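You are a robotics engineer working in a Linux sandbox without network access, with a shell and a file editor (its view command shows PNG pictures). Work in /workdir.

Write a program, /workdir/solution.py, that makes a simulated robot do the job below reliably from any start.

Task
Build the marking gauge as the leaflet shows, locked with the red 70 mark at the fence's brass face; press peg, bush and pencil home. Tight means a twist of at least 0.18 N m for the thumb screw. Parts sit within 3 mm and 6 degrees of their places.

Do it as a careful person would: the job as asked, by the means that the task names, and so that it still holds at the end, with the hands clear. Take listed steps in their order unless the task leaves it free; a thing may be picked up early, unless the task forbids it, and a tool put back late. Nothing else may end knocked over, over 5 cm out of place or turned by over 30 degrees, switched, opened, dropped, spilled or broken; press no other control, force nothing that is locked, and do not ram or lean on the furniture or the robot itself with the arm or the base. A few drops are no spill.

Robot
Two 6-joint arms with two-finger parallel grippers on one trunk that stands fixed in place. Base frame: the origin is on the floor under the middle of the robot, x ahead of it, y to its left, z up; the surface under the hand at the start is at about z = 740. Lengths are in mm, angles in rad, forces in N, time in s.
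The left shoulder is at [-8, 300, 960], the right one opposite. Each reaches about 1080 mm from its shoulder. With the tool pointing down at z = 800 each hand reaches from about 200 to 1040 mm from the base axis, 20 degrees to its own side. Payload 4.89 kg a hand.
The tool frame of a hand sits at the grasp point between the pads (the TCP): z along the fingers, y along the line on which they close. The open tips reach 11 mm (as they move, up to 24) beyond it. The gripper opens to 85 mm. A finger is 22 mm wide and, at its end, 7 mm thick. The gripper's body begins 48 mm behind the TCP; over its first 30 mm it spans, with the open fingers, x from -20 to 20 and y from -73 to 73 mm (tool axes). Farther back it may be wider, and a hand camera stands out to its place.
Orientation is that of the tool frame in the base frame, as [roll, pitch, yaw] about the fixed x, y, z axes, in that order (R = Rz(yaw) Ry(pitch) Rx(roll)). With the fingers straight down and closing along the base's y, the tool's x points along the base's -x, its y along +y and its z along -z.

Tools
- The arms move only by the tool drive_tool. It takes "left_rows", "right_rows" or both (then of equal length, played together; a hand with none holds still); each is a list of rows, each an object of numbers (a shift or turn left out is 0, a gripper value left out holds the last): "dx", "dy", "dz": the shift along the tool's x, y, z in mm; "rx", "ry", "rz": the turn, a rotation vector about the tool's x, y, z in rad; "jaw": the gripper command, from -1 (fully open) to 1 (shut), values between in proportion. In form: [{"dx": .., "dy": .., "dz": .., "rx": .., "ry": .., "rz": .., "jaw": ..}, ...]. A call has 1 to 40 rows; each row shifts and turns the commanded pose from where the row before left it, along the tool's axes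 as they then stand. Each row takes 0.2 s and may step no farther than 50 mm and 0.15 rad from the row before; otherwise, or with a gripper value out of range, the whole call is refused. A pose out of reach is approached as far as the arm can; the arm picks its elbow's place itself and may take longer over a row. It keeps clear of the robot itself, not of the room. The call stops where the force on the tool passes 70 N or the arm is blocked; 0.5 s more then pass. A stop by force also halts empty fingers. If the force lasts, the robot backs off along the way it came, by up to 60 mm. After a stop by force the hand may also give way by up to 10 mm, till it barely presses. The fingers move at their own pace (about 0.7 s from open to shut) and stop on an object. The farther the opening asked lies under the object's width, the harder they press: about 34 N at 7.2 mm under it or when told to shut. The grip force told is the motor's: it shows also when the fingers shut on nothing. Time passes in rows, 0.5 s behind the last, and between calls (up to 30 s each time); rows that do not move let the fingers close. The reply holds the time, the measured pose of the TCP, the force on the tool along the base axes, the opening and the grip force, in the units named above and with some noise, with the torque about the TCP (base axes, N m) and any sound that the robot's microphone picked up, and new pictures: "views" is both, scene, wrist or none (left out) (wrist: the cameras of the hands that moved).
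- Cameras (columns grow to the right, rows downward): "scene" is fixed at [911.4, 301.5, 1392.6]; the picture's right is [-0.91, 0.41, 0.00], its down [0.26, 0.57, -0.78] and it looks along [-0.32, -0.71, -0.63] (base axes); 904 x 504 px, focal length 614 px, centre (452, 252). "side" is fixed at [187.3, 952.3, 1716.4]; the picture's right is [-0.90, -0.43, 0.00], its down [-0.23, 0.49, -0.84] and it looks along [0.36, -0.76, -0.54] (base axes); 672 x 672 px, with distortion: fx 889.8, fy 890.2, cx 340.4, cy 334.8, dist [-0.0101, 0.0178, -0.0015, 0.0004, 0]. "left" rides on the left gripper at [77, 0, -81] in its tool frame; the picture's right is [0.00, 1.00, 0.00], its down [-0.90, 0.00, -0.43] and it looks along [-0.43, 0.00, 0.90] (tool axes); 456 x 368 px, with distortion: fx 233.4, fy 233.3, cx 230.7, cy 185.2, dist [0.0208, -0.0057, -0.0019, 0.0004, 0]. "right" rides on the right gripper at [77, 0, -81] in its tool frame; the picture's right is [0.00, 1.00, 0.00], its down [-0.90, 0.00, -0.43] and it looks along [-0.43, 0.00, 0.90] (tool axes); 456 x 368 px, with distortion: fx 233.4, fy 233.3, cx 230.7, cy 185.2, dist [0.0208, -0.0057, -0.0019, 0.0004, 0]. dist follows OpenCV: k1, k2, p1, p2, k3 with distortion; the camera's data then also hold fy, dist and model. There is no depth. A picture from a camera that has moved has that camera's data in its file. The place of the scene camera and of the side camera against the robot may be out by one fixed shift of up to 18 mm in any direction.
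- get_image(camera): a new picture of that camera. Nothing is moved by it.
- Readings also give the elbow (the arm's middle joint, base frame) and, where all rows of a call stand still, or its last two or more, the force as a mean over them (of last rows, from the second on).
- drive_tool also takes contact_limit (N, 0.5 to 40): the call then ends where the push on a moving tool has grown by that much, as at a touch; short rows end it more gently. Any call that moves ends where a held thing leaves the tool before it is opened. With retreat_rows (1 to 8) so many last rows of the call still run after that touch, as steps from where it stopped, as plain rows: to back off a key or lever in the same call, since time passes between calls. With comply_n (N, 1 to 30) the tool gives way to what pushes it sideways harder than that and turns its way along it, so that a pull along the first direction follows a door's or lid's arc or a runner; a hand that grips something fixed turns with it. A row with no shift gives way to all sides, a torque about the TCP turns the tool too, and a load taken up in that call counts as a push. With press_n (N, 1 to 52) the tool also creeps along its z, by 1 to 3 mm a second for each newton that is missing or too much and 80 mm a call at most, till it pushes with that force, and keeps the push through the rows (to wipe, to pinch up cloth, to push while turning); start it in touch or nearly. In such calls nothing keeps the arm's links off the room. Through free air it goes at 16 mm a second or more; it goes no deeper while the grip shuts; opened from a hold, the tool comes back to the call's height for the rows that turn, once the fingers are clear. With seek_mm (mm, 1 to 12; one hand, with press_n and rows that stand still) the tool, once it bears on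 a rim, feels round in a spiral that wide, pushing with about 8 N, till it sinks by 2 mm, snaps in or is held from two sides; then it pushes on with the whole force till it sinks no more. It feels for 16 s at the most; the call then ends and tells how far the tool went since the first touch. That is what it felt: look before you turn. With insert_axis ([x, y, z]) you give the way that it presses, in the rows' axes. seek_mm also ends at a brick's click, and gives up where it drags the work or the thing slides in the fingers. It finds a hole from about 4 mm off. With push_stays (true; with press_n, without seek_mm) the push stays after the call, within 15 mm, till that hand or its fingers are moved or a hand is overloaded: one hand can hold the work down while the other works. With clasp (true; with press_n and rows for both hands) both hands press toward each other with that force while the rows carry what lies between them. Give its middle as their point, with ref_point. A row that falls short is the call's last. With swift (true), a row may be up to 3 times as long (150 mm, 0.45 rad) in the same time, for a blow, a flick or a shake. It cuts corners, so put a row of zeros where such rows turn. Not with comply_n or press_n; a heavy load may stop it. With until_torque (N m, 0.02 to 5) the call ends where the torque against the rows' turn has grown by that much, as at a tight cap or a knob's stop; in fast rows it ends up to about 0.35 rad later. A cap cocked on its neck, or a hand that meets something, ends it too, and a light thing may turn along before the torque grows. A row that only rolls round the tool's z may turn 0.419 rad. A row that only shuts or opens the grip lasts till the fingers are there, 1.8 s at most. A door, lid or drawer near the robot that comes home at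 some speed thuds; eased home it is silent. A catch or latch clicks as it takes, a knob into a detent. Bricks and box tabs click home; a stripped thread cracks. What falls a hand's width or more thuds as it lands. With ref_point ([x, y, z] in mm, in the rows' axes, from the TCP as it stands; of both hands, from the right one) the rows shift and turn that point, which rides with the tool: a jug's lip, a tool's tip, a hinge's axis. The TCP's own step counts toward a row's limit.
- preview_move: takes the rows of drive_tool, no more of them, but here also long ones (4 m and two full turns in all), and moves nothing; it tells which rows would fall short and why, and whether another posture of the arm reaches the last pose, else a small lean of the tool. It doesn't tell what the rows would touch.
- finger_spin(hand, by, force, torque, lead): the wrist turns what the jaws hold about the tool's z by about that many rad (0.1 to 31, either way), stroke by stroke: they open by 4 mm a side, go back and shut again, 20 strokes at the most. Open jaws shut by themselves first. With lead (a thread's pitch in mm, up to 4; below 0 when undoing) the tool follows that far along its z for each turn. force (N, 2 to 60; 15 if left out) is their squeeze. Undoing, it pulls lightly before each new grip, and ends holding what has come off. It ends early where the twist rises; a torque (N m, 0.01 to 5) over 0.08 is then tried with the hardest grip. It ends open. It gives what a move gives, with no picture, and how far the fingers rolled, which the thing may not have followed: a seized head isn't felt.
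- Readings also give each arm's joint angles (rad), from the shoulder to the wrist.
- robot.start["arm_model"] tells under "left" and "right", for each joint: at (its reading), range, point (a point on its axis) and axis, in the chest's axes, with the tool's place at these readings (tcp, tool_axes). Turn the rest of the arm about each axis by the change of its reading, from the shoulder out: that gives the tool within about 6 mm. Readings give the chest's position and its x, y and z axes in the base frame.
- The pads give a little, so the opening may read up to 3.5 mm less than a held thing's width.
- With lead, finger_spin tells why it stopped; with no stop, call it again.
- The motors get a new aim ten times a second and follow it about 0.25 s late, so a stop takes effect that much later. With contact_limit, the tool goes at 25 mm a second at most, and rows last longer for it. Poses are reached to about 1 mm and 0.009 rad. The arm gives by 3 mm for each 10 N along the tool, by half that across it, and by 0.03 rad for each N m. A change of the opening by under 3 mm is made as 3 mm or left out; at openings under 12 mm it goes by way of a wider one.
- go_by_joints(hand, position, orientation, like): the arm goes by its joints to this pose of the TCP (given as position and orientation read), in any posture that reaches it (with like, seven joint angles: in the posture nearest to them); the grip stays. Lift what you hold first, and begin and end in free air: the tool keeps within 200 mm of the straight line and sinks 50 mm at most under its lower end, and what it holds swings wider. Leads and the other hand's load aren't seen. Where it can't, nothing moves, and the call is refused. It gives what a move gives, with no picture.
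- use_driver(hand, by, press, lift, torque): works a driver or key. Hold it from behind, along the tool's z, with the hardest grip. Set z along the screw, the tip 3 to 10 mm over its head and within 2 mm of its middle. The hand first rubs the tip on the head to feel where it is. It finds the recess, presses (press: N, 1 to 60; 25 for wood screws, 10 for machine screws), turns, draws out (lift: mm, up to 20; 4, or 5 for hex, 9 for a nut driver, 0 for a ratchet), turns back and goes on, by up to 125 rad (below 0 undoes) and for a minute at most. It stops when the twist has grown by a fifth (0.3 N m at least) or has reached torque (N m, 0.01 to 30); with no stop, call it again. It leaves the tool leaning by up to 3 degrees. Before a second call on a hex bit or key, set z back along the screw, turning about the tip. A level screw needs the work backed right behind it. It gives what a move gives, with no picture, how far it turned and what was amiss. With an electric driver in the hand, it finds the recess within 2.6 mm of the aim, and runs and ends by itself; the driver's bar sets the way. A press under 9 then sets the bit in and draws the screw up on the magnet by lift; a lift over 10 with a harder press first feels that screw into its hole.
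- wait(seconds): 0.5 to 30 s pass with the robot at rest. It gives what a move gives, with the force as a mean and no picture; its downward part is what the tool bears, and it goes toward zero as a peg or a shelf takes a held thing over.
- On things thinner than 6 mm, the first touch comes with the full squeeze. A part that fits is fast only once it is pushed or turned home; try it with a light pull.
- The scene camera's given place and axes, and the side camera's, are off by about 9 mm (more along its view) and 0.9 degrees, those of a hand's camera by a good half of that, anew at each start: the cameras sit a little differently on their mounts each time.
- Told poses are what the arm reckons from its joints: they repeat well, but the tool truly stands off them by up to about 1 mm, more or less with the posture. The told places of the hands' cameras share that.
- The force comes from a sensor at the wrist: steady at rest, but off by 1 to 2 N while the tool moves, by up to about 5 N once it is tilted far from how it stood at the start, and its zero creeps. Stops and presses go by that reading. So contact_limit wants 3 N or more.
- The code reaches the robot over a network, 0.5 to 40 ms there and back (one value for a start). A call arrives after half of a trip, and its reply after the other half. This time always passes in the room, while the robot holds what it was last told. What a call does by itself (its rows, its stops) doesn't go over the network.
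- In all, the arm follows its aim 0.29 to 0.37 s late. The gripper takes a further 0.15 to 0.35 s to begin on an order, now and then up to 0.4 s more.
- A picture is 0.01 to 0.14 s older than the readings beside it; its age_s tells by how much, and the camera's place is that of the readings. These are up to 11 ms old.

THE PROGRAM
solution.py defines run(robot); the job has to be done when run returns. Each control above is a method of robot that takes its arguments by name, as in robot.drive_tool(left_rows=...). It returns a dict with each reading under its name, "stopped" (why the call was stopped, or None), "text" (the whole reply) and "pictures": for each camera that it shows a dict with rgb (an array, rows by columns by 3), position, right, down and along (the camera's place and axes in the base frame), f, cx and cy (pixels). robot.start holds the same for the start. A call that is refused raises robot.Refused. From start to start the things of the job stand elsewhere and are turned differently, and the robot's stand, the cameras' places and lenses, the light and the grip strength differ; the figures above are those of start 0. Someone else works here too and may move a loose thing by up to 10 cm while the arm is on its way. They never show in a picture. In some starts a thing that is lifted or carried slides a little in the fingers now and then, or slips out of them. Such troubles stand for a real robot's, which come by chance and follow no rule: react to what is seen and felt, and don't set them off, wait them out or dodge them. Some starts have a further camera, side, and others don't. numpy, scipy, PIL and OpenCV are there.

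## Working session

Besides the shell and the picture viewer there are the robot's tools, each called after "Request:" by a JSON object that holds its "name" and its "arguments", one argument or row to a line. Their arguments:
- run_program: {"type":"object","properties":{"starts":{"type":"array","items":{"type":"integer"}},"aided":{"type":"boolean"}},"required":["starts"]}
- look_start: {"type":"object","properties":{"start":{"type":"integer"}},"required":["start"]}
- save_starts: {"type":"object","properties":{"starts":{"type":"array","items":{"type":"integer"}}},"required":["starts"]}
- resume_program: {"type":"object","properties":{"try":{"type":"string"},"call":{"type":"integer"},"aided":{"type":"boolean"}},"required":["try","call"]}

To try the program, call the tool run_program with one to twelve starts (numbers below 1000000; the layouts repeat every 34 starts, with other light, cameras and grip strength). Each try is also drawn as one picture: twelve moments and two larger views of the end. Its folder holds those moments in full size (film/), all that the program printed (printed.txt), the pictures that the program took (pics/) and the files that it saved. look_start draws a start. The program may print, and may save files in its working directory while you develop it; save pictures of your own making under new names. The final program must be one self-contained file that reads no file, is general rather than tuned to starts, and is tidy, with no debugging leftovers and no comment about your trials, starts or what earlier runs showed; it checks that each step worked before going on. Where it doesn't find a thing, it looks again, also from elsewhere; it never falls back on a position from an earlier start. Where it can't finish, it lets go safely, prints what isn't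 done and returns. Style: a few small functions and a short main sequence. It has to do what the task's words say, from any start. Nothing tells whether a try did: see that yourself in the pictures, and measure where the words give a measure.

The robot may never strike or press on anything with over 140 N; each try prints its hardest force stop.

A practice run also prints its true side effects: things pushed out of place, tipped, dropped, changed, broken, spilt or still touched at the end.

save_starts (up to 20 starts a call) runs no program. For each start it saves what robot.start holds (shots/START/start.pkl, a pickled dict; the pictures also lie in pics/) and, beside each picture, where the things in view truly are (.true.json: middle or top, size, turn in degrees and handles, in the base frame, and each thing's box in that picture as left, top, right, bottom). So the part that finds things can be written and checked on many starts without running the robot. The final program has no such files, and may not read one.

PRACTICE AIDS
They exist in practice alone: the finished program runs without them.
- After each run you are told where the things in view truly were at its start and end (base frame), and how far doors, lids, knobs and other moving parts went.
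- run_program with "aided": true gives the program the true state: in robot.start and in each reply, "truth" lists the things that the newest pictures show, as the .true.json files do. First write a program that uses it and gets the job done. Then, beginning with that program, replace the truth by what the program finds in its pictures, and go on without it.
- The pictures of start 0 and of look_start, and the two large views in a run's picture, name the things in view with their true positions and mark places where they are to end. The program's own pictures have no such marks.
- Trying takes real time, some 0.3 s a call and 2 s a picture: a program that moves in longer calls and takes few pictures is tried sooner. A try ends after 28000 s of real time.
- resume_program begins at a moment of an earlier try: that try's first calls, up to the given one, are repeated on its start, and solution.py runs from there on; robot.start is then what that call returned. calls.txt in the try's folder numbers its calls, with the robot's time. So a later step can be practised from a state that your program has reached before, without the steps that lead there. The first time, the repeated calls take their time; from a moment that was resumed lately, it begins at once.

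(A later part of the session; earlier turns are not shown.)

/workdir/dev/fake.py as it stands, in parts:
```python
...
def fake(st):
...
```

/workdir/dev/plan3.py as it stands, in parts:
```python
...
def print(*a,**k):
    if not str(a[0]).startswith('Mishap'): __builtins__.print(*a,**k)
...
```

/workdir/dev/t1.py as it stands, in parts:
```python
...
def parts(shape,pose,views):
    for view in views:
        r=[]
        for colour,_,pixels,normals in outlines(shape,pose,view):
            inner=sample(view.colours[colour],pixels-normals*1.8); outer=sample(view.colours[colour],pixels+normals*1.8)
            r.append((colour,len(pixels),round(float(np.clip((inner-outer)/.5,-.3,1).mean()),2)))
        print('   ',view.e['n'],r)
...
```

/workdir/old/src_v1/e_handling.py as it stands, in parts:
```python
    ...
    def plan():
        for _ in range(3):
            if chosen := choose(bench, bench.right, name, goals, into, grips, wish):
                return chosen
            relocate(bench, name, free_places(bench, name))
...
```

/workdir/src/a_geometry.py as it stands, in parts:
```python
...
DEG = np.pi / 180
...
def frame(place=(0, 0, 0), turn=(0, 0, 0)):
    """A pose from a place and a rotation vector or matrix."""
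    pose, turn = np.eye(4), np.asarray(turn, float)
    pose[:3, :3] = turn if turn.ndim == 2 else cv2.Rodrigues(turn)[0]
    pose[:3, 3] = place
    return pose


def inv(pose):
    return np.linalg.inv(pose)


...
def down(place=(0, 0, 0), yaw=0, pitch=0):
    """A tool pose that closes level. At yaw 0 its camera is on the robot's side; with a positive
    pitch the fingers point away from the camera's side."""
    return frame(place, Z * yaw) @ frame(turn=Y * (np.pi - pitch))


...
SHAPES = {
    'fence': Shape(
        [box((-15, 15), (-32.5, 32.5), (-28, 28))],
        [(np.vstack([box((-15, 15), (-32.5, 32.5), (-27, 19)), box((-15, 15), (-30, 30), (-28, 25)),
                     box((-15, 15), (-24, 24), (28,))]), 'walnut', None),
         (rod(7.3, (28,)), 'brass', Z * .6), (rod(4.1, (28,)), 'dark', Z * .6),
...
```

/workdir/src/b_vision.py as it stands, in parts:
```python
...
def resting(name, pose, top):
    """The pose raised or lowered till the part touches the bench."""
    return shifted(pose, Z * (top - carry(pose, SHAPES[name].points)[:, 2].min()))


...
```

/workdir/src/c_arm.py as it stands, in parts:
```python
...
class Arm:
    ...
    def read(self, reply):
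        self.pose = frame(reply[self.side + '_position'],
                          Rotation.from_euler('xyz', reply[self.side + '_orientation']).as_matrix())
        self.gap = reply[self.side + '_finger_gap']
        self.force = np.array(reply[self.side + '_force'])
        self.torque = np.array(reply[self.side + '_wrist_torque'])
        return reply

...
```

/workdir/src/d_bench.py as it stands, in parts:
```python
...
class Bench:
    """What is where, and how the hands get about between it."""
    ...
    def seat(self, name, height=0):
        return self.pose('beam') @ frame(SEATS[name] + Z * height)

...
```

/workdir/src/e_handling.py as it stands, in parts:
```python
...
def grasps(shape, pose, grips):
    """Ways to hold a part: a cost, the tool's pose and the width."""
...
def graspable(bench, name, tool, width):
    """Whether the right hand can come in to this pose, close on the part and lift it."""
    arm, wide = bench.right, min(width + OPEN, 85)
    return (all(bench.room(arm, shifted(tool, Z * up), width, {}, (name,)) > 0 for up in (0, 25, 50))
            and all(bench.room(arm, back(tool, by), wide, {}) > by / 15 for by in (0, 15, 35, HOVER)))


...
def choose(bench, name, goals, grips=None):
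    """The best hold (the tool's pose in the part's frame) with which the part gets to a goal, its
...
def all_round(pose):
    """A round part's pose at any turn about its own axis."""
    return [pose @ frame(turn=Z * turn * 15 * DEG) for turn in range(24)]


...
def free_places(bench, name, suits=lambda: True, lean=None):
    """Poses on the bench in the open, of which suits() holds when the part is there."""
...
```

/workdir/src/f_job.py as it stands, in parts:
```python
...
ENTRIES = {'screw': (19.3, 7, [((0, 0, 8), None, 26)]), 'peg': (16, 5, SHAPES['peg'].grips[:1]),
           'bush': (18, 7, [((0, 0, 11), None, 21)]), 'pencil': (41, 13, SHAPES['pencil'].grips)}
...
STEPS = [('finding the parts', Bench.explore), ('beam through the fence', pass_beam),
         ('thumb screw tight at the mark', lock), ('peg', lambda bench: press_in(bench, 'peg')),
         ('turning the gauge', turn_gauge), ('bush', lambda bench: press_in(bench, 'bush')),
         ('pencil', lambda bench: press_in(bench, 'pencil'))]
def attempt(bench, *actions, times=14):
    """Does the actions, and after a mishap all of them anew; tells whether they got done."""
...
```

```bash
cd /workdir && cat solution.py | sed -n 960,1400p
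```

```text
def free_places(bench, name, suits=lambda: True, lean=None):
    """Poses on the bench in the open, of which suits() holds when the part is there."""
    x, now, found = bench.parts['holder'][0, 3], bench.parts[name], []
    stance = (leaning(lean) if lean else SHAPES[name].seeds[0][3])[0]
    for dx, y, yaw in box((-160, -110, -200), (-300, -250, -350, -200, -400), (135, 225, 90, 270, 45, 315)):
        pose = bench.parts[name] = resting(name, frame((x + dx, y, 0), Z * yaw * DEG) @ stance, bench.top)
        if len(found) < 8 and vacant(bench, name, pose, 40) and suits():
            found.append(pose)
    bench.parts[name] = now
    return [turn for pose in found for turn in (all_round(pose) if SHAPES[name].round else [pose])]


def spot(bench, arm, name, reach=0):
    """Looks at a part from where the hand is, and tells whether it is about where it was thought to be,
    or within reach of that along its x axis."""
    shape, covers, old, view = SHAPES[name], bench.covers(name), bench.pose(name), arm.look()
    poses = [fit(shape, old @ frame(X * x), [view], NEARBY, reaches=(8, 6, 4, 3, 2, 2), covers=covers)
             for x in range(-reach, reach + 1, 8)]
    pose = max(poses, key=lambda pose: likeness(shape, pose, [view], covers))
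    score, moved = likeness(shape, pose, [view], covers), (pose - old)[:3, 3]
    if score < max(.5 - .05 * len(bench.tried), .3) or np.linalg.norm(moved) > 8 + reach:
        return False
    if name in bench.mounted:
        bench.parts['beam'] = shifted(bench.parts['beam'], moved)
    else:
        bench.parts[name] = pose
    if not bench.mounted and (true := righted(name, pose, [view], .1)) is not pose:
        bench.parts[name] = true
        raise Trouble(f'the {name} stands the other way round')
    return True


def lose(bench, name, how):
    bench.mounted.pop(name, None)
    bench.lost.add(name)
    return Trouble(f'the {name} is not {how}')


def close_on(arm, tool, width, rough=False):
    """Comes in along the tool's axis and grips; tells whether the fingers found that width."""
    arm.move(back(tool, 25))
    arm.settle(back(tool, 25))
    if not arm.feel(tool, 8, 5):
        arm.settle(tool)
        arm.grip(0)
        if abs(arm.gap + 1 - width) < 4 or rough and arm.gap > 3:
            return True
        arm.grip(width + OPEN)
    arm.move(back(arm.aim))


def take(bench, arm, name, hold, width, rough=False):
    bench.tried.append((bench.parts[name] @ hold)[:3, 2])
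    arm.grip(width + OPEN)
    bench.go(arm, back(bench.parts[name] @ hold))
    on_end = name == 'beam' and abs(bench.parts[name][2, 0]) > .7   # the hand has only just stood it so
    if not on_end and not spot(bench, arm, name):
        raise lose(bench, name, 'where it was')
    tool = bench.parts[name] @ hold
    if not close_on(arm, tool, width, rough):
        raise lose(bench, name, 'in the fingers')
    bench.tried.clear()
    off = inv(tool) @ arm.pose   # the fingers centre and square the part; the rest of this stays
    arm.load = {name: inv(hold @ frame(off[:3, 3] * (1, 0, 1), rotvec(off) * Y))}


def pick_up(bench, name, hold, width, goal, rough=False):
    take(bench, bench.right, name, hold, width, rough)
    bench.right.move(shifted(bench.right.aim, Z * (45 if name in ('peg', 'pencil') else 18)), step=15)
    return goal


def bring_out(bench, name, places):
    """Moves a part into the open. A small one that no true grip gets at is taken from any side, and
    turns in the fingers."""
    shape, pose = SHAPES[name], bench.parts[name]
    rough = [(shape.seeds[0][1], closing @ pose[:3, :3], width) for width in (20, 36) for closing in rod(1, [0])[:12:2]]
    if chosen := choose(bench, name, places):
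        put(bench, bench.right, pick_up(bench, name, *chosen))
    elif shape.round and (chosen := choose(bench, name, places, rough)):
        put(bench, bench.right, pick_up(bench, name, *chosen, rough=True))
        bench.recover(name)


def make_room(bench, name):
    """The left hand slides the gauge away from a part that may have rolled against it or under it."""
    gauge = bench.parts['beam']
    apart = (gauge - bench.parts.get(name, bench.parts['holder']))[0, 3]
    by = X * 50 * np.sign(apart)
    if (name in bench.lost or abs(apart) < 120) and abs((shifted(gauge, by) - bench.workplace())[0, 3]) < 115:
        bench.left.move(shifted(bench.left.aim, by), step=8)
        bench.left.ease()
        bench.parts['beam'] = shifted(gauge, by)


def fetch(bench, name, goals, grips=None):
    """Picks a part up so that it can be brought to one of the goals, which is handed back."""
    def direct():
        return choose(bench, name, goals, grips)

    if name not in bench.lost:
        if not direct():
            rolled = name == 'beam' and bench.parts[name][2, 2] < .7   # stood on end, it shows its flanks
            bring_out(bench, name, free_places(bench, name, direct, 90 if rolled else None))
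        if chosen := direct():
            return pick_up(bench, name, *chosen)
    if bench.mounted:
        make_room(bench, name)
    raise lose(bench, name, 'found where it can be gripped')


def let_go(bench, arm):
    bench.parts.update({name: arm.pose @ pose for name, pose in arm.load.items()})
    arm.load = {}
    arm.grip(arm.gap + OPEN)
    arm.move(back(arm.aim), step=20)


def put(bench, arm, goal):
    """Sets the held part down on the bench."""
    (name, held), = arm.load.items()
    tool = goal @ inv(held)
    bench.go(arm, shifted(tool, Z * 18))
    arm.feel(shifted(tool, Z * -6), 4, 2)
    let_go(bench, arm)
    bench.parts[name] = goal


def tidy(bench):
    """After a mishap: empties the hands, and looks for what is lost."""
    for arm in (bench.left, bench.right):
        for name, held in arm.load.items():
            pose = bench.pose(name)
            if arm.gap < 3:
                let_go(bench, arm)
            elif SHAPES[name].round:
                arm.move(shifted(arm.aim, Z * 40), step=15)
                goal = best_goal(bench, name, free_places(bench, name, lean=60), inv(held), arm.gap)
                if goal is None:
                    raise Trouble(f'no place for the {name} is free')
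                put(bench, arm, goal)
            else:
                arm.feel(shifted(arm.aim, (resting(name, pose, bench.top - 6) - pose)[:3, 3]), 4, 2)
                let_go(bench, arm)
            bench.parts[name] = resting(name, bench.parts[name], bench.top)
            bench.lost.add(name)
    if bench.lost and not bench.mounted:
        bench.park(bench.left)
    for name in sorted(bench.lost):
        bench.recover(name)


# ---------------------------------------------------------------- the job

FENCE_HOLD = down((0, 0, 9.5))                     # the right hand from above, its camera behind
BEAM_HOLD = down((94.5, 0, 14.5), 0, -52.5 * DEG)  # the left hand at an end, its camera along the scale
STROKE = (-2.9, .7)                                # the right wrist's turns that clear the left hand
PITCH, TIGHT = 1.25, .27                           # the screw's thread (mm) and twist (N m)
# Above its seat: where a part's tip meets its hole, and where the part is let go of. Then its grips.
ENTRIES = {'screw': (19.3, 7, [((0, 0, 8), None, 26)]), 'peg': (16, 5, SHAPES['peg'].grips[:1]),
           'bush': (18, 7, [((0, 0, 11), None, 21)]), 'pencil': (41, 13, SHAPES['pencil'].grips)}


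def lay_out(bench):
    """Stands the fence at the workplace, and lays the beam before it."""
    work = bench.workplace()
    goals = {'fence': work, 'beam': work @ frame((140, 0, BEAM_TOP - FENCE_TOP))}
    if bench.lost & set(goals):
        raise Trouble('the fence or the beam is not found')
    near_edge = {name: carry(pose, SHAPES[name].points).min(0) - work[:3, 3] for name, pose in bench.parts.items()}
    for name in {'screw', 'bush'} - bench.lost:
        if near_edge[name][0] < 70 or near_edge[name][2] + FENCE_TOP > 8:
            bring_out(bench, name, free_places(bench, name))
    for name in ('fence', 'beam') if near_edge['fence'][0] < 70 else ('beam', 'fence'):
        corners = SHAPES[name].points
        if np.abs(carry(bench.parts[name], corners) - carry(goals[name], corners)).max() > 8:
            if not vacant(bench, name, goals[name], 6):
                bring_out(bench, name, free_places(bench, name))
                raise Trouble(f'the place for the {name} was taken')
            put(bench, bench.right, fetch(bench, name, [goals[name]]))


def read_mark(bench):
    return mark_error(bench.left.look(), bench.left.pose @ inv(BEAM_HOLD))


def set_mark(bench):
    """While the right hand holds the fence, slides the beam so that the mark just shows at the face."""
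    left, off = bench.left, read_mark(bench)
    if abs(off) > .8:
        left.move(shifted(left.aim, (left.pose @ inv(BEAM_HOLD))[:3, 0] * off * .8), step=3)


def probe(arm, tool, way, depth, across, offsets):
    """From a pose of the tool 8 mm before a hole, pushes the held part straight in by this depth.
    Where it meets the rim, it draws back and tries beside. Hands back the pose that it went in from."""
    (name, held), = arm.load.items()
    end = carry(held, X * -100 if name == 'beam' else np.zeros(3))
    other = arm.other.pose
    for offset in sorted(offsets, key=np.linalg.norm):
        start = shifted(tool, across * offset[0] + np.cross(way, across) * offset[1])
        arm.move(start, step=10)
        arm.settle(start, end)
        blocked = arm.feel(shifted(start, way * (8 + depth)), 9, 2)
        if blocked and name in ('peg', 'bush'):   # close fits, in a gauge that no longer gives
            arm.seek(way)
        if not blocked or (arm.pose - start)[:3, 3] @ way > 8 + depth - 1:
            return start
        arm.move(start, step=10)
        arm.other.settle(other, within=1)
    arm.move(shifted(tool, way * -15))
    raise Trouble(f'the {name} does not go into its hole')


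def pass_beam(bench):
    """The right hand holds the fence, and the left hand pushes the beam through it."""
    def before(distance):
        return slot @ frame(X * (100 + FACE + distance)) @ inv(left.load['beam'])

    left, right = bench.left, bench.right
    lay_out(bench)
    take(bench, right, 'fence', FENCE_HOLD, 65)
    take(bench, left, 'beam', BEAM_HOLD, 22)
    slot = shifted(bench.pose('fence'), Z * (left.top - right.top))
    left.move(before(25), before(8), step=10)
    view, beam = left.look(), bench.pose('beam')
    seen = fit(SHAPES['fence'], slot, [view], (2, 2, .02, .02, .02, .1), covers=[(SHAPES['beam'], beam)])
    seen_beam = fit(SHAPES['beam'], beam, [view], (1, 1, .02, .02, .02, 1), reaches=(4, 3, 2, 2))
    slot = shifted(slot, (seen - slot)[:3, 3] - carry(seen_beam - beam, X * -100))
    start = probe(left, before(8), -slot[:3, 0], 9, Z, itertools.product((0, 1.6, -1.6, 3.2, -3.2), (0, 1.7, -1.7)))
    if left.feel(shifted(start, slot[:3, 0] * -(8 + 100 + MARK)), 20, 5):
        left.move(shifted(start, slot[:3, 0] * 15), step=10)
        raise Trouble('the beam sticks in the fence')
    set_mark(bench)
    let_go(bench, right)
    bench.parts['beam'] = bench.parts['fence'] @ inv(frame(SEATS['fence']))
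    left.load, bench.mounted = {}, {'fence': 0}
    left.ease()


def insert(bench, name):
    """Sets a round part into its hole in the gauge and lets go of it."""
    arm, (mouth, stop, grips) = bench.right, ENTRIES[name]
    goal = fetch(bench, name, all_round(bench.seat(name, stop)), grips)
    tool = shifted(goal, Z * (mouth + 8 - stop)) @ inv(arm.load[name])
    bench.go(arm, shifted(tool, Z * 12))
    offsets = itertools.product((0, 1.9, -1.9, 3.8, -3.8), (0, 2, -2))
    probe(arm, tool, -Z, mouth - stop, unit(np.cross(Z, tool[:3, 1])), offsets)
    let_go(bench, arm)
    bench.mounted[name] = LOOSE.get(name, 0)


def over(bench, name, height, spin=-1.2):
    """The upright tool with its fingertips this high over the top of a mounted part."""
    tool = down(carry(bench.pose(name), Z * (SHAPES[name].points[:, 2].max() + height + tip(15))))
    return tool @ frame(turn=Z * (spin - bench.right.spin(tool)))


def grip_head(bench, name, spin=-1.2):
    arm, width = bench.right, SHAPES[name].grips[0][2]
    arm.grip(width + OPEN)
    bench.go(arm, back(over(bench, name, -10, spin), 45))
    seen = spot(bench, arm, name)
    if not close_on(arm, over(bench, name, -10, spin), width):
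        raise Trouble(f'the {name} is not in the fingers') if seen else lose(bench, name, 'in its hole')


def run_down(bench):
    """Turns the screw with a light grip till it bears on the beam. The turning draws the fence to
    the hand's axis, so the mark is set anew at each stroke."""
    arm, stroke = bench.right, STROKE[1] - STROKE[0]
    for _ in range(12):
        arm.grip(22)
        set_mark(bench)
        arm.move(shifted(arm.aim, Z * -PITCH * stroke / (2 * np.pi)))
        seated = arm.twist(stroke, until_torque=.1)
        arm.grip(34)
        arm.twist((np.mean(STROKE) if seated else STROKE[0]) - arm.spin(arm.aim))
        if seated:
            return


def slacken(arm):
    """Undoes the screw till the beam slides freely."""
    for end in (STROKE[1], STROKE[1], STROKE[0]):
        turn = STROKE[0] - arm.spin(arm.aim)
        arm.grip(0)
        arm.twist(turn)
        arm.grip(34)
        arm.move(shifted(arm.aim, Z * -PITCH * turn / (2 * np.pi)))
        arm.twist(end - STROKE[0])


def tighten(arm):
    """Turns the screw with the hardest grip till it is tight, and tells the twist that it took."""
    arm.grip(0)
    arm.drive([{}] * 4)
    zero = arm.torque[2]
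    arm.twist(STROKE[1] + .3 - arm.spin(arm.aim), .05, until_torque=.12)
    for _ in range(10):
        arm.drive([{}] * 4)
        if arm.torque[2] - zero > TIGHT:
            break
        arm.twist(.05)
    return arm.torque[2] - zero


def lock(bench):
    """Screws the thumb screw in, and tightens it with the mark at the brass face."""
    left, arm = bench.left, bench.right
    bench.go(arm, down(bench.seat('screw', 95)[:3, 3]))
    spot(bench, arm, 'fence', 48)
    if 'screw' not in bench.mounted:
        insert(bench, 'screw')
    grip_head(bench, 'screw', STROKE[0])
    bench.mounted['screw'] = 0
    try:
        strayed = (BEAM_HOLD @ inv(left.pose) @ bench.parts['beam'])[0, 3]
        if abs(strayed) > 5:
            left.move(shifted(left.aim, bench.parts['beam'][:3, 0] * strayed), step=5)
        for _ in range(3):
            run_down(bench)
            twist, off = tighten(arm), read_mark(bench)
            if twist < .22:
                raise lose(bench, 'screw', 'tight')
            if abs(off) < 1.4:
                return
            slacken(arm)
        raise Trouble('the mark does not stay at the brass face')
    finally:
        let_go(bench, arm)


def is_fast(bench, name):
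    """Tries a part with a light pull."""
    arm = bench.right
    grip_head(bench, name)
    start = arm.aim
    held = arm.feel(shifted(start, Z * 8), 5, 1)
    if not held:
        arm.feel(start, 8, 1)
    let_go(bench, arm)
    return held


def press_in(bench, name):
    """Puts a part into its hole and presses it with the shut fingers till it snaps home."""
    left, arm = bench.left, bench.right
    if name not in bench.mounted:
        bench.go(arm, down(bench.seat(name, 95)[:3, 3]))
        spot(bench, arm, 'beam')
        insert(bench, name)
    arm.grip(0)
    bench.go(arm, over(bench, name, 25))
    arm.settle(over(bench, name, 25))
    arm.snapped, level = False, left.pose
    touched = arm.feel(over(bench, name, -6), 4, 2)
    height = (arm.pose - over(bench, name, 0))[2, 3]
    for force in (30, 36, 42) if touched and height < 10 else ():
        arm.drive([{}] * 12, press_n=force)
        if arm.snapped:
            break
    arm.follow(arm.line(arm.aim, shifted(arm.aim, Z * 60), 12))
    arm.aim = arm.pose
    left.settle(level)
    left.ease()
    if not touched:
        raise lose(bench, name, 'in its hole')
    if height >= 10:
        bench.parts[name] = bench.seat(name, bench.mounted.pop(name) + height)
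        raise Trouble(f'the {name} is cocked in its hole')
    if not arm.snapped and not is_fast(bench, name):
        raise Trouble(f'the {name} is not pressed home')


def turn_gauge(bench):
    """Turns the gauge by its screw, in the tightening sense, so that the left hand gets the peg's end."""
    def clear():
        return np.linalg.norm((bench.parts['bush'] - bench.parts['beam'])[:2, 3]) > 125

    left, right = bench.left, bench.right
    if 'bush' not in bench.lost and not clear():
        bring_out(bench, 'bush', free_places(bench, 'bush', clear))
    grip_head(bench, 'screw', STROKE[0] + .2)
    if bench.parts['beam'][1, 0] > 0:
        let_go(bench, left)
        right.twist(np.pi, .2)
        bench.parts['beam'] = bench.parts['beam'] @ HALF_TURN
    try:
        left.grip(22 + OPEN)
        spot(bench, left, 'beam')
        beam = shifted(bench.parts['beam'], Z * (left.top - right.top))
        if not close_on(left, beam @ HALF_TURN @ BEAM_HOLD, 22):
            raise Trouble('the left hand did not get hold of the gauge')
    finally:
        let_go(bench, right)


STEPS = [('finding the parts', Bench.explore), ('beam through the fence', pass_beam),
         ('thumb screw tight at the mark', lock), ('peg', lambda bench: press_in(bench, 'peg')),
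         ('turning the gauge', turn_gauge), ('bush', lambda bench: press_in(bench, 'bush')),
         ('pencil', lambda bench: press_in(bench, 'pencil'))]


def attempt(bench, *actions, times=14):
    """Does the actions, and after a mishap all of them anew; tells whether they got done."""
    for _ in range(times):
        try:
            for action in actions:
                action(bench)
            return True
        except (Trouble, bench.robot.Refused) as trouble:
            print(f'Mishap: {trouble}.')


def leave(bench, arm):
    """Lets go and takes the hand away."""
    let_go(bench, arm)
    arm.move(shifted(arm.aim, Z * 60))


def run(robot):
    bench = Bench(robot)
    for number, (_, step) in enumerate(STEPS):
        if not attempt(bench, tidy, step):
            print('Not done:', '; '.join(words for words, _ in STEPS[number:]))
            attempt(bench, tidy, times=1)
            break
    for arm in (bench.right, bench.left):
        attempt(bench, functools.partial(leave, arm=arm), times=2)
```

```bash
cd /workdir && cat runs/048_start182/printed.txt | head -40; cat dev/p.py; cat dev/fake.py; cat dev/plan5.py; ls runs/048_start182 ; ls runs/048_start182/pics | tail -80 | head -60 | tr '\n' ' '
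```

```text
Mishap: the beam has slipped out of the fingers.
Mishap: the beam has slipped out of the fingers.
Mishap: the beam does not go into its hole.
Mishap: the screw has slipped out of the fingers.
Mishap: the bush has slipped out of the fingers.
Mishap: the bush is not found where it can be gripped.
Mishap: the bush is not found where it can be gripped.
Mishap: the bush is not found where it can be gripped.
Mishap: the bush is not found where it can be gripped.
Mishap: the bush is not found where it can be gripped.
Mishap: the bush is not found where it can be gripped.
Mishap: the bush is not found where it can be gripped.
Mishap: the bush is not found where it can be gripped.
Mishap: the bush is not found where it can be gripped.
Mishap: the bush is not found where it can be gripped.
Mishap: the bush is not found where it can be gripped.
Mishap: the bush is not found where it can be gripped.
Mishap: the bush is not found where it can be gripped.
Not done: bush; pencil
# p.py run i j k ... : program's own pictures by index
import sys,glob
from PIL import Image,ImageDraw
fs=sorted(f for f in glob.glob(f'/workdir/runs/{sys.argv[1]}/pics/*.png') if 'scene' not in f and 'side' not in f)
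a=sys.argv[2:]; sc=2 if 'big' in a else 1
ims=[]
for i in (int(x) for x in a if x!='big'):
    f=fs[i] if i<0 else [f for f in fs if int(f.split('/')[-1].split('_')[0])==i][0]
    im=Image.open(f).convert('RGB').resize((456*sc,368*sc),Image.BICUBIC); ImageDraw.Draw(im).text((4,4),f.split('/')[-1],fill=(255,0,0)); ims.append(im)
n=2 if sc==2 else 4; S=Image.new('RGB',(min(n,len(ims))*460*sc,-(-len(ims)//n)*370*sc))
for k,im in enumerate(ims): S.paste(im,(k%n*460*sc,k//n*370*sc))
S.save('/tmp/a.png')
exec(open('/workdir/dev/common.py').read())
def note(*a): print(*a)
class R: pass
def alltruth(st):
    th={}
    for f in glob.glob(f'/workdir/shots/{st%34}/pics/*.true.json'):
        for t in json.load(open(f))['things']: th[t['name']]=t
    return th
def truepose(name,t):
    s=SHAPES[name]; mid=(s.points.min(0)+s.points.max(0))/2
    if s.round: T=frame(turn=Z*(t['yaw']+180)*DEG)@frame(turn=Y*t['tilt']*DEG)
    else: T=frame(turn=Z*t['yaw']*DEG)
    return shifted(T,np.array(t['centre'])-carry(T,mid))
FOOT={3:(74,86,6),8:(102,50,-4.4),11:(102,40,-4),26:(122,40,.8),29:(122,190,1.3),5:(110,40,1.8),23:(108,70,-2.5),31:(122,40,-1.8),0:(108,100,3.3),21:(122,40,-6.7)}
def fake(st):
    r=R(); r.start=pickle.load(open(f'/workdir/shots/{st}/start.pkl','rb'))
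    b=Bench(r); t=truth0(st); x,y,_=t['peg']['centre']; b.top=740.
    h=b.parts['holder']=frame((x,y,776))
    for n in ('peg','pencil'): b.parts[n]=h@frame(Y*HOLES[n])
    for n in ('fence','beam','screw','bush'): b.parts[n]=truepose(n,t[n])
    fx,fy,sl=FOOT.get(st,(100,190,0)); way=unit(np.array([sl,100,0.]))
    b.planes=[(np.array([x,y-141,740.]),Y),(np.array([x+fx,y+fy,740.]),np.cross(Z,way)*np.sin(b.LEAFLET_LEAN)+Z*np.cos(b.LEAFLET_LEAN))]
    b.clutter=cKDTree(np.vstack([rod(21,[0],x+dx,y+dy) for dx in (-135,-57,21) for dy in (505,583)]+[rod(14,[0],x-205,y+543)])[:,:2])
    b.left.pose=b.left.aim=down((450,300,1050)); b.right.pose=b.right.aim=down((x-190,y+80,930))
    return b
__name__='x'
exec(open('/workdir/dev/plan.py').read())
Bench.recover=lambda s,n:s.lost.discard(n)
for st in map(int,sys.argv[1:]):
  for roll in (90,-90,180):
    b=fake(st); b.robot.Refused=Trouble; LOG.clear(); t0=time.time()
    b.right.pose=b.right.aim=down((b.parts['holder'][0,3]-100,-380,1000))
    b.parts['beam']=resting('beam',b.parts['beam']@frame(turn=X*roll*DEG),740.)
    ok=attempt(b,tidy,pass_beam,times=2)
    print(st,roll,ok,' '.join(LOG),f'cpu {time.time()-t0:.0f}s',flush=True)
calls.txt
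film
film.png
pics
printed.txt
solution.py
700_right.json 700_right.png 702_right.json 702_right.png 704_right.json 704_right.png 706_right.json 706_right.png 708_right.json 708_right.png 710_right.json 710_right.png 712_right.json 712_right.png 714_right.json 714_right.png 716_right.json 716_right.png 718_right.json 718_right.png 720_right.json 720_right.png 723_right.json 723_right.png 725_right.json 725_right.png 727_right.json 727_right.png 729_right.json 729_right.png 731_right.json 731_right.png 733_right.json 733_right.png 735_right.json 735_right.png 737_right.json 737_right.png 739_right.json 739_right.png 741_right.json 741_right.png 743_right.json 743_right.png 745_right.json 745_right.png 747_right.json 747_right.png 749_right.json 749_right.png 751_right.json 751_right.png 754_right.json 754_right.png 756_right.json 756_right.png 758_right.json 758_right.png 760_right.json 760_right.png 
```

```bash
cd /workdir && python3 dev/p.py 048_start182 639 641 643 645 big
```

```text
(no output)
```

View /tmp/a.png

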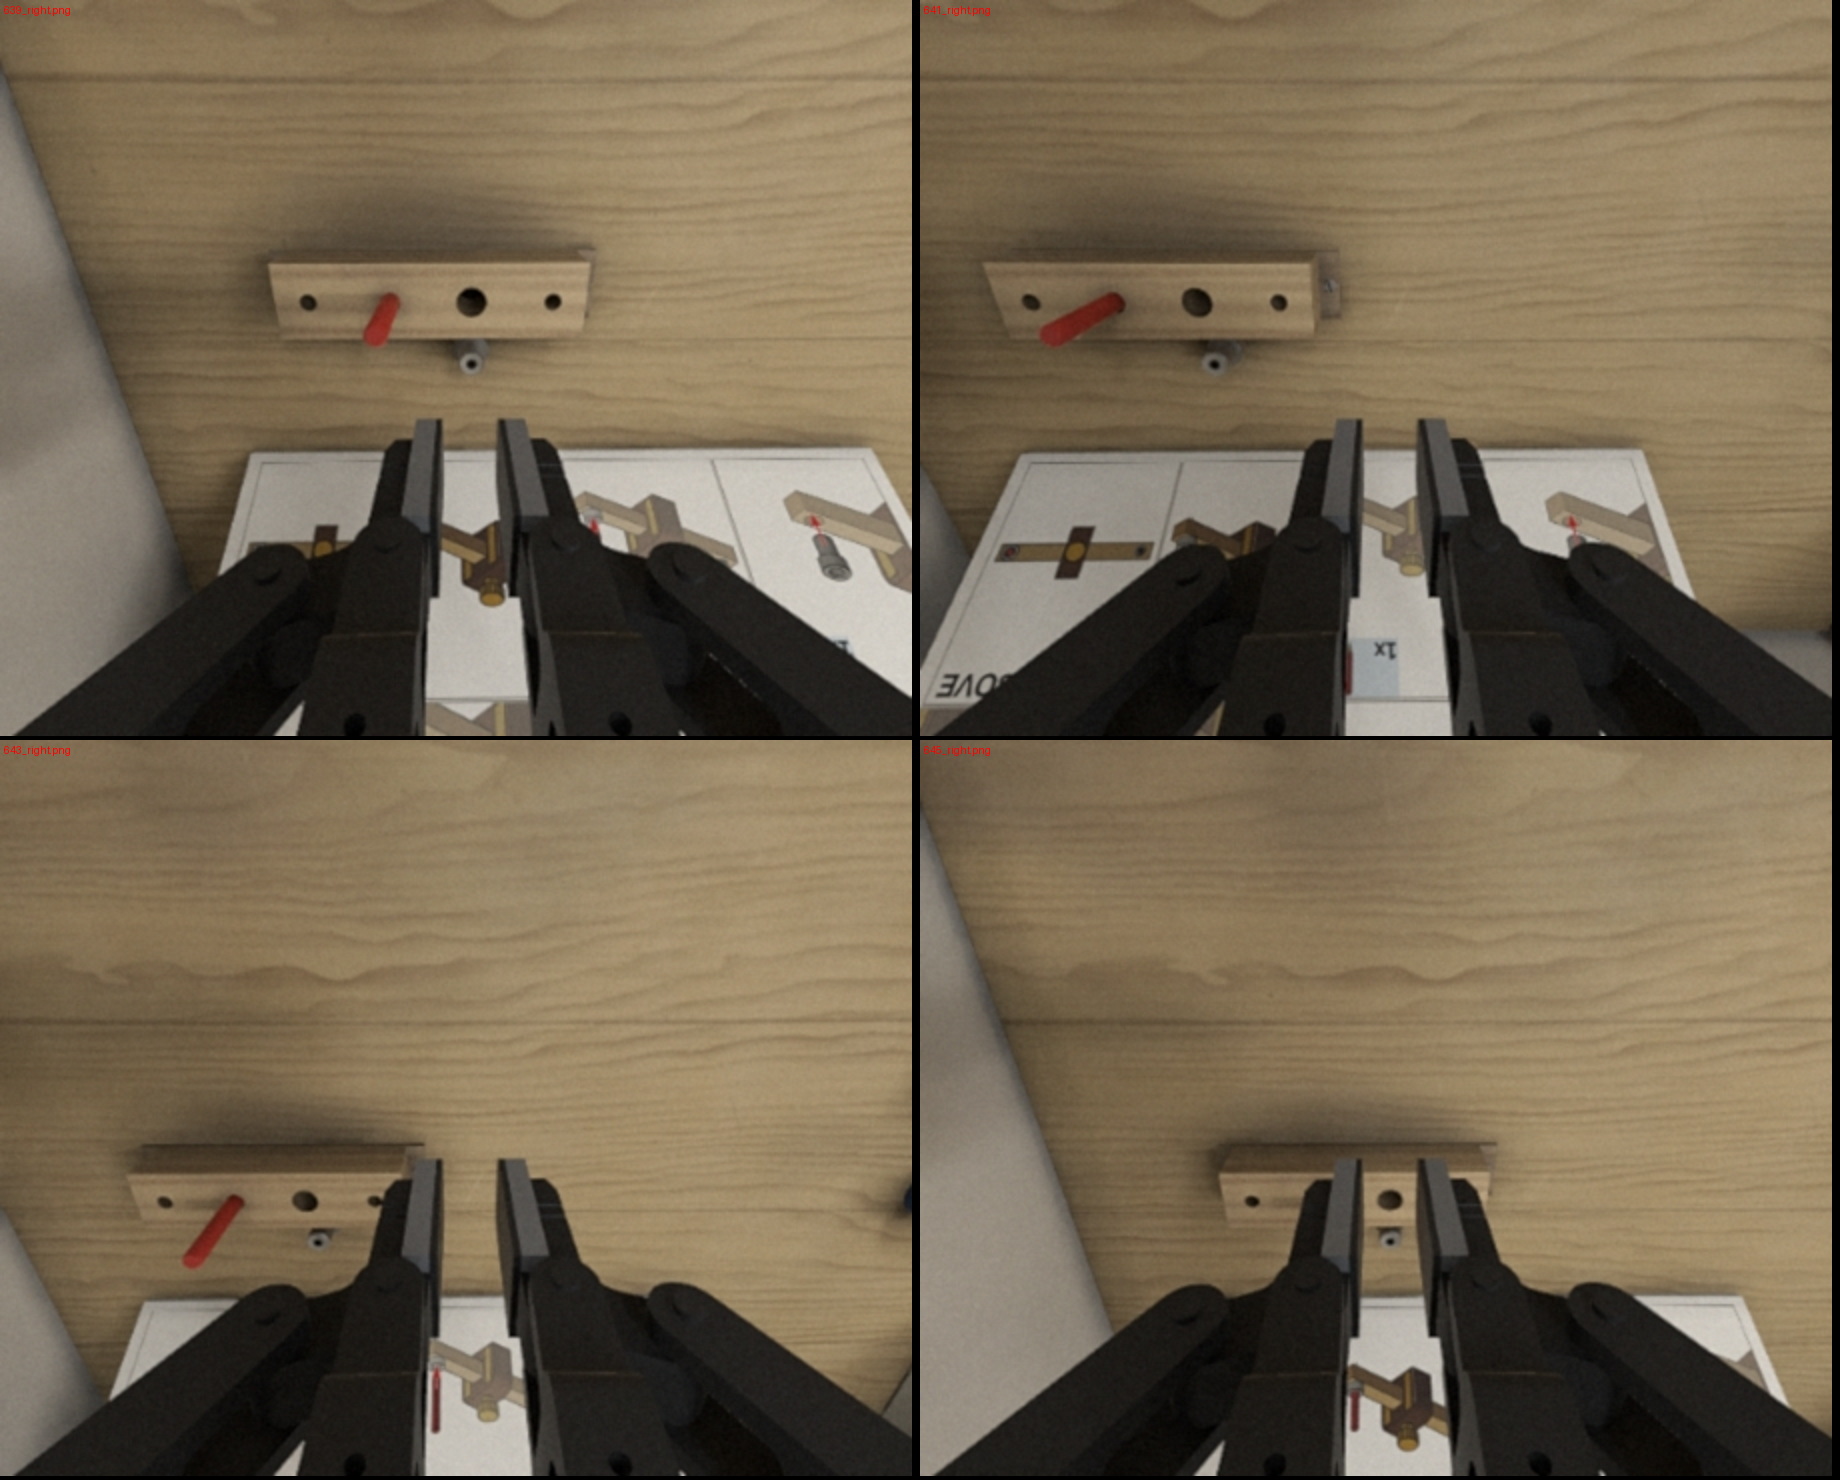

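```bash
cd /workdir && cat dev/plan.py; cat dev/common.py; sed -n 615,680p runs/048_start182/calls.txt | cut -c1-150
```

```text
exec(open('/workdir/dev/fake.py').read())
LOG=[]
def note(*a):
    if a[0] in('take',): LOG.append(f"{a[1]}({np.degrees(np.arccos(min(1,-a[-1][2]/10))):.0f},{a[5]})")
    if a[0]=='TROUBLE': LOG.append('TROUBLE '+str(a[1]))
def truth(*a): pass
def save_state(*a): pass
def drive(self,rows,**o):
    self.pose=self.aim; self.rows=getattr(self,'rows',0)+len(rows)+2.5
    if 'jaw' in rows[0]:
        g=(1-rows[0]['jaw'])*42.5; self.gap=max(g,getattr(self,'want',0)) if g<1 else g
    if 'press_n' in o: self.snapped=True
Arm.drive=drive; Arm.look=lambda s:None
_c=close_on
def close_on(arm,tool,width,rough=False):
    arm.want=width; r=_c(arm,tool,width); arm.want=0; return r
def spot(*a): return True
def mark_error(*a): return 0
def fit(shape,pose,*a,**k): return pose
def tighten(arm): return .3
_f=Arm.feel
def feel(self,target,force=5,step=3):
    _f(self,target,force,step); return force==4
Arm.feel=feel
def sim(st):
    b=fake(st); b.robot.Refused=Trouble; LOG.clear(); t0=time.time()
    b.left.aim=b.left.pose; b.right.pose=b.right.aim=down((b.parts['holder'][0,3]-100,-380,1000))
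    for name,step in STEPS[1:]:
        if not attempt(b,step,times=1): break
    print(st,' '.join(LOG),f'rows {b.right.rows*.2:.0f}s cpu {time.time()-t0:.0f}s',flush=True)
if __name__=='__main__':
    for st in (map(int,sys.argv[1:]) if sys.argv[1:] else range(34)): sim(st)
import pickle,sys,time,glob,json
exec(''.join(open(f).read() for f in sorted(glob.glob('/workdir/src/*.py'))))
from PIL import Image,ImageDraw
np.set_printoptions(precision=1,suppress=True,linewidth=160)
def desc(name,T):
    if T is None: return 'None'
    s=SHAPES[name]; mid=(s.points.min(0)+s.points.max(0))/2 if name!='holder' else np.zeros(3)
    yaw=heading(-T[:3,2]) if s.round else heading(T[:3,0])
    return f'{carry(T,mid)} yaw {yaw/DEG:.1f} tilt {angle(T[:3,2],Z)/DEG:.1f}'
def overlay(view,rgb,items,scale=3,crop=None):
    im=Image.fromarray((255*(rgb/255.)**.75).astype(np.uint8)).resize((rgb.shape[1]*scale,rgb.shape[0]*scale),Image.BICUBIC); d=ImageDraw.Draw(im); al=[]
    for name,T in items:
        for c,_,px,n in outlines(SHAPES[name],T,view):
            for u,v in (px+.5)*scale: d.rectangle((u-.6,v-.6,u+.6,v+.6),fill=(0,255,255)); al.append((u,v))
    if crop and al:
        al=np.array(al); c=(al.min(0)+al.max(0))/2; im=im.crop((int(c[0]-crop/2),int(c[1]-crop/2),int(c[0]+crop/2),int(c[1]+crop/2)))
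    return im
def sheet(ims,W=1500,name='/tmp/a.png'):
    x=y=h=0; S=Image.new('RGB',(W,4000))
    for im in ims:
        if x+im.width>W: x=0;y+=h;h=0
        S.paste(im,(x,y)); x+=im.width+4; h=max(h,im.height+4)
    S.crop((0,0,W,y+h)).save(name)
def truth0(st):
    th={}
    for f in glob.glob(f'/workdir/shots/{st%34}/pics/*.true.json'):
        for t in json.load(open(f))['things']: th[t['name']]=t
    return {k:th[v] for k,v in dict(fence='gauge fence',beam='gauge beam',screw='thumb screw',bush='pencil bush',peg='stop peg',pencil='pencil stub').items()}
615 932.5 s drive_tool
616 932.6 s get_image
617 934.1 s drive_tool
618 934.1 s get_image
619 935.7 s drive_tool
620 935.7 s get_image
621 937.2 s drive_tool
622 937.3 s get_image
623 940.2 s drive_tool
624 940.2 s get_image
625 953.1 s drive_tool
626 953.1 s get_image
627 954.7 s drive_tool
628 954.7 s get_image
629 956.2 s drive_tool
630 956.3 s get_image
631 957.8 s drive_tool
632 957.8 s get_image
633 960.8 s drive_tool
634 960.8 s get_image
635 974.0 s drive_tool
636 974.0 s get_image
637 975.6 s drive_tool
638 975.6 s get_image
639 977.2 s drive_tool
640 977.2 s get_image
641 978.7 s drive_tool
642 978.8 s get_image
643 981.7 s drive_tool
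644 981.7 s get_image
645 994.9 s drive_tool
646 995.0 s get_image
647 996.5 s drive_tool
648 996.5 s get_image
649 998.1 s drive_tool
650 998.1 s get_image
651 999.6 s drive_tool
652 999.7 s get_image
653 1002.6 s drive_tool
654 1002.6 s get_image
655 1015.6 s drive_tool
656 1015.7 s get_image
657 1017.2 s drive_tool
658 1017.2 s get_image
659 1018.8 s drive_tool
660 1018.8 s get_image
661 1020.4 s drive_tool
662 1020.4 s get_image
663 1023.4 s drive_tool
664 1023.5 s get_image
665 1037.0 s drive_tool
666 1037.1 s get_image
667 1038.6 s drive_tool
668 1038.6 s get_image
669 1040.2 s drive_tool
670 1040.2 s get_image
671 1041.8 s drive_tool
672 1041.8 s get_image
673 1044.8 s drive_tool
674 1044.8 s get_image
675 1058.2 s drive_tool
676 1058.3 s get_image
677 1059.8 s drive_tool
678 1059.8 s get_image
679 1061.4 s drive_tool
680 1061.4 s get_image
```

```bash
cd /workdir && export OMP_NUM_THREADS=1 && cat > dev/plan6.py <<'EOF'
__name__='x'
exec(open('/workdir/dev/plan.py').read())
Bench.recover=lambda s,n:s.lost.discard(n)
b=fake(12); b.robot.Refused=Trouble
print(b.parts['holder'][:3,3], b.planes)
b.right.pose=b.right.aim=down((b.parts['holder'][0,3]-100,-380,1000))
for name,step in STEPS[1:5]:
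    print(name, attempt(b,step,times=1))
import copy
b.parts['bush']=resting('bush',frame((824,-468,0),Y*np.pi),740.)
t0=time.time()
name='bush'
grips=ENTRIES['bush'][2]; goals=all_round(b.seat('bush',7))
print('direct',choose(b,name,goals,grips) is not None)
pl=free_places(b,name,lambda:choose(b,name,goals,grips)); print(len(pl),time.time()-t0)
print('true',choose(b,name,pl) is not None,time.time()-t0)
pose=b.parts[name]
n=0
for cost,tool,width in grasps(SHAPES[name],pose,SHAPES[name].grips):
    if graspable(b,name,tool,width):
        n+=1
        ends=np.array(pl)@inv(pose)@tool
        lean=np.arccos(np.clip(-ends[:,2,2].min(),-1,1))/DEG
        if n%10==0: print(round(cost),width,tool[:3,2],tool[:3,1],round(lean))
print(n)
EOF
python3 dev/plan6.py
```

```text
[ 785. -553.  776.] [(array([ 785., -694.,  740.]), array([0., 1., 0.])), (array([ 885., -363.,  740.]), array([-0.8,  0. ,  0.5]))]
beam through the fence True
thumb screw tight at the mark True
peg True
turning the gauge True
direct False
192 0.3485095500946045
true False 3.5125417709350586
18 21 [ 0. -0. -1.] [ 0. -1.  0.] 100
38 15 [ 0. -0. -1.] [-0.5  0.9 -0. ] 100
45 15 [-0.3 -0.2 -0.9] [-0.5  0.9 -0. ] 77
27 15 [ 0. -0. -1.] [-0.3  1.  -0. ] 100
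31 15 [-0.1 -0.  -1. ] [-0.3  1.  -0. ] 92
39 15 [-0.2 -0.1 -1. ] [-0.3  1.  -0. ] 85
45 15 [ 0.3  0.  -1. ] [-0.  1. -0.] 85
24 15 [ 0. -0. -1.] [-0.  1. -0.] 100
29 15 [-0.1 -0.  -1. ] [-0.  1. -0.] 92
32 15 [-0.3 -0.  -1. ] [-0.  1. -0.] 85
36 15 [-0.4 -0.  -0.9] [-0.  1. -0.] 77
29 15 [ 0.  0. -1.] [0.3 1.  0. ] 100
33 15 [-0.1  0.  -1. ] [0.3 1.  0. ] 92
44 15 [-0.2  0.1 -1. ] [0.3 1.  0. ] 85
35 15 [-0.1  0.1 -1. ] [0.5 0.9 0. ] 92
46 15 [-0.1 -0.1 -1. ] [ 0.5 -0.9  0. ] 92
33 15 [-0.1 -0.  -1. ] [ 0.3 -1.   0. ] 92
33 15 [ 0. -0. -1.] [ 0.3 -1.   0. ] 100
41 15 [ 0.4  0.1 -0.9] [ 0.3 -1.   0. ] 77
46 15 [-0.1 -0.  -1. ] [ 0. -1.  0.] 92
27 15 [ 0.1  0.  -1. ] [ 0. -1.  0.] 92
45 15 [-0.2  0.1 -1. ] [-0.5 -0.9 -0. ] 85
225
```

```bash
cd /workdir && cat dev/plan3.py; echo ------; cat dev/plan4.py; echo ------; cat dev/ed.py; nproc; grep -n "free_places\|bring_out" src/*.py; cat dev/xdrop.py; cat dev/xtumble.py
```

```text
# random layouts
__name__='x'
ARGS=__import__('sys').argv[1:]; __import__('sys').argv[1:]=[]
exec(open('/workdir/dev/plan.py').read())
exec(open('/workdir/dev/map.py').read().split("exec(open('/workdir/dev/fake.py').read())")[1].split('if len(sys.argv)')[0])
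def rand(seed):
    g=np.random.default_rng(seed); b=fake(int(g.integers(34))); x,y=b.parts['holder'][:2,3]
    for n in ('fence','beam','screw','bush'): del b.parts[n]
    for n in ('beam','fence','screw','bush'):
        while True:
            p=np.array([x+g.uniform(-250,70),y+g.uniform(-70,420),0]); T=resting(n,frame(p,Z*g.uniform(0,6.3))@SHAPES[n].seeds[0][3][0],740.)
            sk=carry(T,SHAPES[n].skin)
            if p[0]>510 and sk[:,0].max()<x+100 and sk[:,1].min()>y-110 and b.space(np.c_[sk,np.zeros(len(sk))],('bench',))>1.5: break
        b.parts[n]=T
    return b
Bench.recover=lambda s,n:s.lost.discard(n)
def print(*a,**k):
    if not str(a[0]).startswith('Mishap'): __builtins__.print(*a,**k)
bad=[]
for seed in (range(int(ARGS[0]),int(ARGS[1])) if len(ARGS)==2 else map(int,ARGS[1:])):
    b=rand(seed); im=draw(b,str(seed)); b.robot.Refused=Trouble; LOG.clear(); t0=time.time()
    b.right.pose=b.right.aim=down((b.parts['holder'][0,3]-100,-380,1000))
    ok=all(attempt(b,tidy,step,times=3) for _,step in STEPS[1:])
    if len(ARGS)>2 or not ok or any('TROUBLE' in l for l in LOG): print(seed,'ok' if ok else 'FAIL',' '.join(LOG)[:330],f'cpu {time.time()-t0:.0f}',flush=True)
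    if not ok: bad.append(im); sheet(bad,1540)
print('done',len(bad))
------
# audit: least room on the chosen ways
__name__='x'
exec(open('/workdir/dev/plan.py').read())
_go=Bench.go; _mv=Arm.move
def go(self,arm,target):
    start=arm.aim
    def move(a,*st,step=45):
        P=[start]
        for s in st: P+=a.line(P[-1],s,3,.03)
        r=np.array([self.room(a,p) for p in P]); i=r.argmin()
        d=[np.linalg.norm((P[i]-e)[:3,3]) for e in (start,target)]
        if r[i]<3 and r[i]<min(r[0],r[-1])+3 and min(d)>5: LOG.append(f'<{list(a.load)} ends {r[0]:.1f} {r[-1]:.1f} min {r[i]:.1f} at {d[0]:.0f}/{d[1]:.0f}>')
        if a.load and a.side=='right':
            z=max(carry(p@h,SHAPES[n].points)[:,2].min()-self.top for p in P for n,h in a.load.items())
            if z>55: LOG.append(f'{list(a.load)[0]}^{z:.0f}')
        _mv(a,*st,step=step)
    Arm.move=move
    try: _go(self,arm,target)
    finally: Arm.move=_mv
Bench.go=go
_n=note
def note(*a):
    if a[0]=='TROUBLE': _n(*a)
for st in (map(int,sys.argv[1:]) if sys.argv[1:] else range(34)): sim(st)
------
def sub(path, old, new):
    s=open(path).read(); assert s.count(old)==1, (path, s.count(old), old); open(path,'w').write(s.replace(old,new))
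def between(path, a, b, new):
    s=open(path).read(); i=s.index(a); j=s.index(b,i) if b else len(s); open(path,'w').write(s[:i]+new+s[j:])
A,B,C,D,E,F=['/workdir/src/'+n for n in 'a_geometry.py b_vision.py c_arm.py d_bench.py e_handling.py f_job.py'.split()]
2
src/e_handling.py:90:def free_places(bench, name, suits=lambda: True, lean=None):
src/e_handling.py:165:def bring_out(bench, name, places):
src/e_handling.py:196:            bring_out(bench, name, free_places(bench, name, direct, 90 if rolled else None))
src/e_handling.py:230:                goal = best_goal(bench, name, free_places(bench, name, lean=60), inv(held), arm.gap)
src/f_job.py:23:            bring_out(bench, name, free_places(bench, name))
src/f_job.py:28:                bring_out(bench, name, free_places(bench, name))
src/f_job.py:242:        bring_out(bench, 'bush', free_places(bench, 'bush', clear))


# ---- injected drops (practice only)
import random as _rnd
_go=Bench.go; _budget={}
def _go_drop(self,arm,target):
    if not _budget: _rnd.seed(int(abs(self.top*1e4))); _budget.update(screw=2,peg=2,bush=2,pencil=2,fence=1,beam=1)
    name=[*arm.load][0] if arm.load else None
    if name and _budget[name] and _rnd.random()<.7:
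        _budget[name]-=1; robot=arm.robot
        class Dropper:
            def drive_tool(_,right_rows,**kw):
                moving=[i for i,r in enumerate(right_rows) if abs(r['dx'])+abs(r['dy'])+abs(r['dz'])>.5]
                k=_rnd.choice(moving[len(moving)//3:]); rows=[dict(r) for r in right_rows[:k+3]]
                rows[k]['jaw']=float(np.clip(1-(arm.gap+14)/42.5,-1,1))
                robot.drive_tool(right_rows=rows); robot.drive_tool(right_rows=[{'dz':-40}]*2 if name in('fence','beam') else [{'dz':-10}])
                r=robot.drive_tool(right_rows=[{'jaw':1}]); r['stopped']='INJECTED: the held thing left the tool'; note('DROP',name,r['right_position']); return r
        arm.robot=Dropper()
        try: return _go(self,arm,target)
        finally: arm.robot=robot
    return _go(self,arm,target)
Bench.go=_go_drop


# ---- tips the fence and the beam over (practice only)
def _tumble(bench):
    if getattr(bench,'kind',None) is None:
        x=bench.parts['beam'][0,3]; bench.kind=1 if x<600 else 0 if x<660 else 5; bench.todo=['fence','beam']
        note('TUMBLE',bench.kind)
    k=bench.kind
    if 'fence' in bench.todo:
        bring_out(bench,'fence',free_places(bench,'fence',lean=90 if k%2 else -90))
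        bench.todo.remove('fence'); bench.lost.add('fence'); tidy(bench)
    goals=[resting('beam',p@frame(turn=X*(90,-90,180)[k%3]*DEG),bench.top) for p in free_places(bench,'beam')]
    if not choose(bench,'beam',goals):
        bring_out(bench,'beam',free_places(bench,'beam',lambda: choose(bench,'beam',goals),90))
    global spot
    keep=spot; spot=lambda *a: True
    try: put(bench,bench.right,fetch(bench,'beam',goals))
    finally: spot=keep
    bench.lost.add('beam')
STEPS=[STEPS[0],('tumble',_tumble),STEPS[1]]
```

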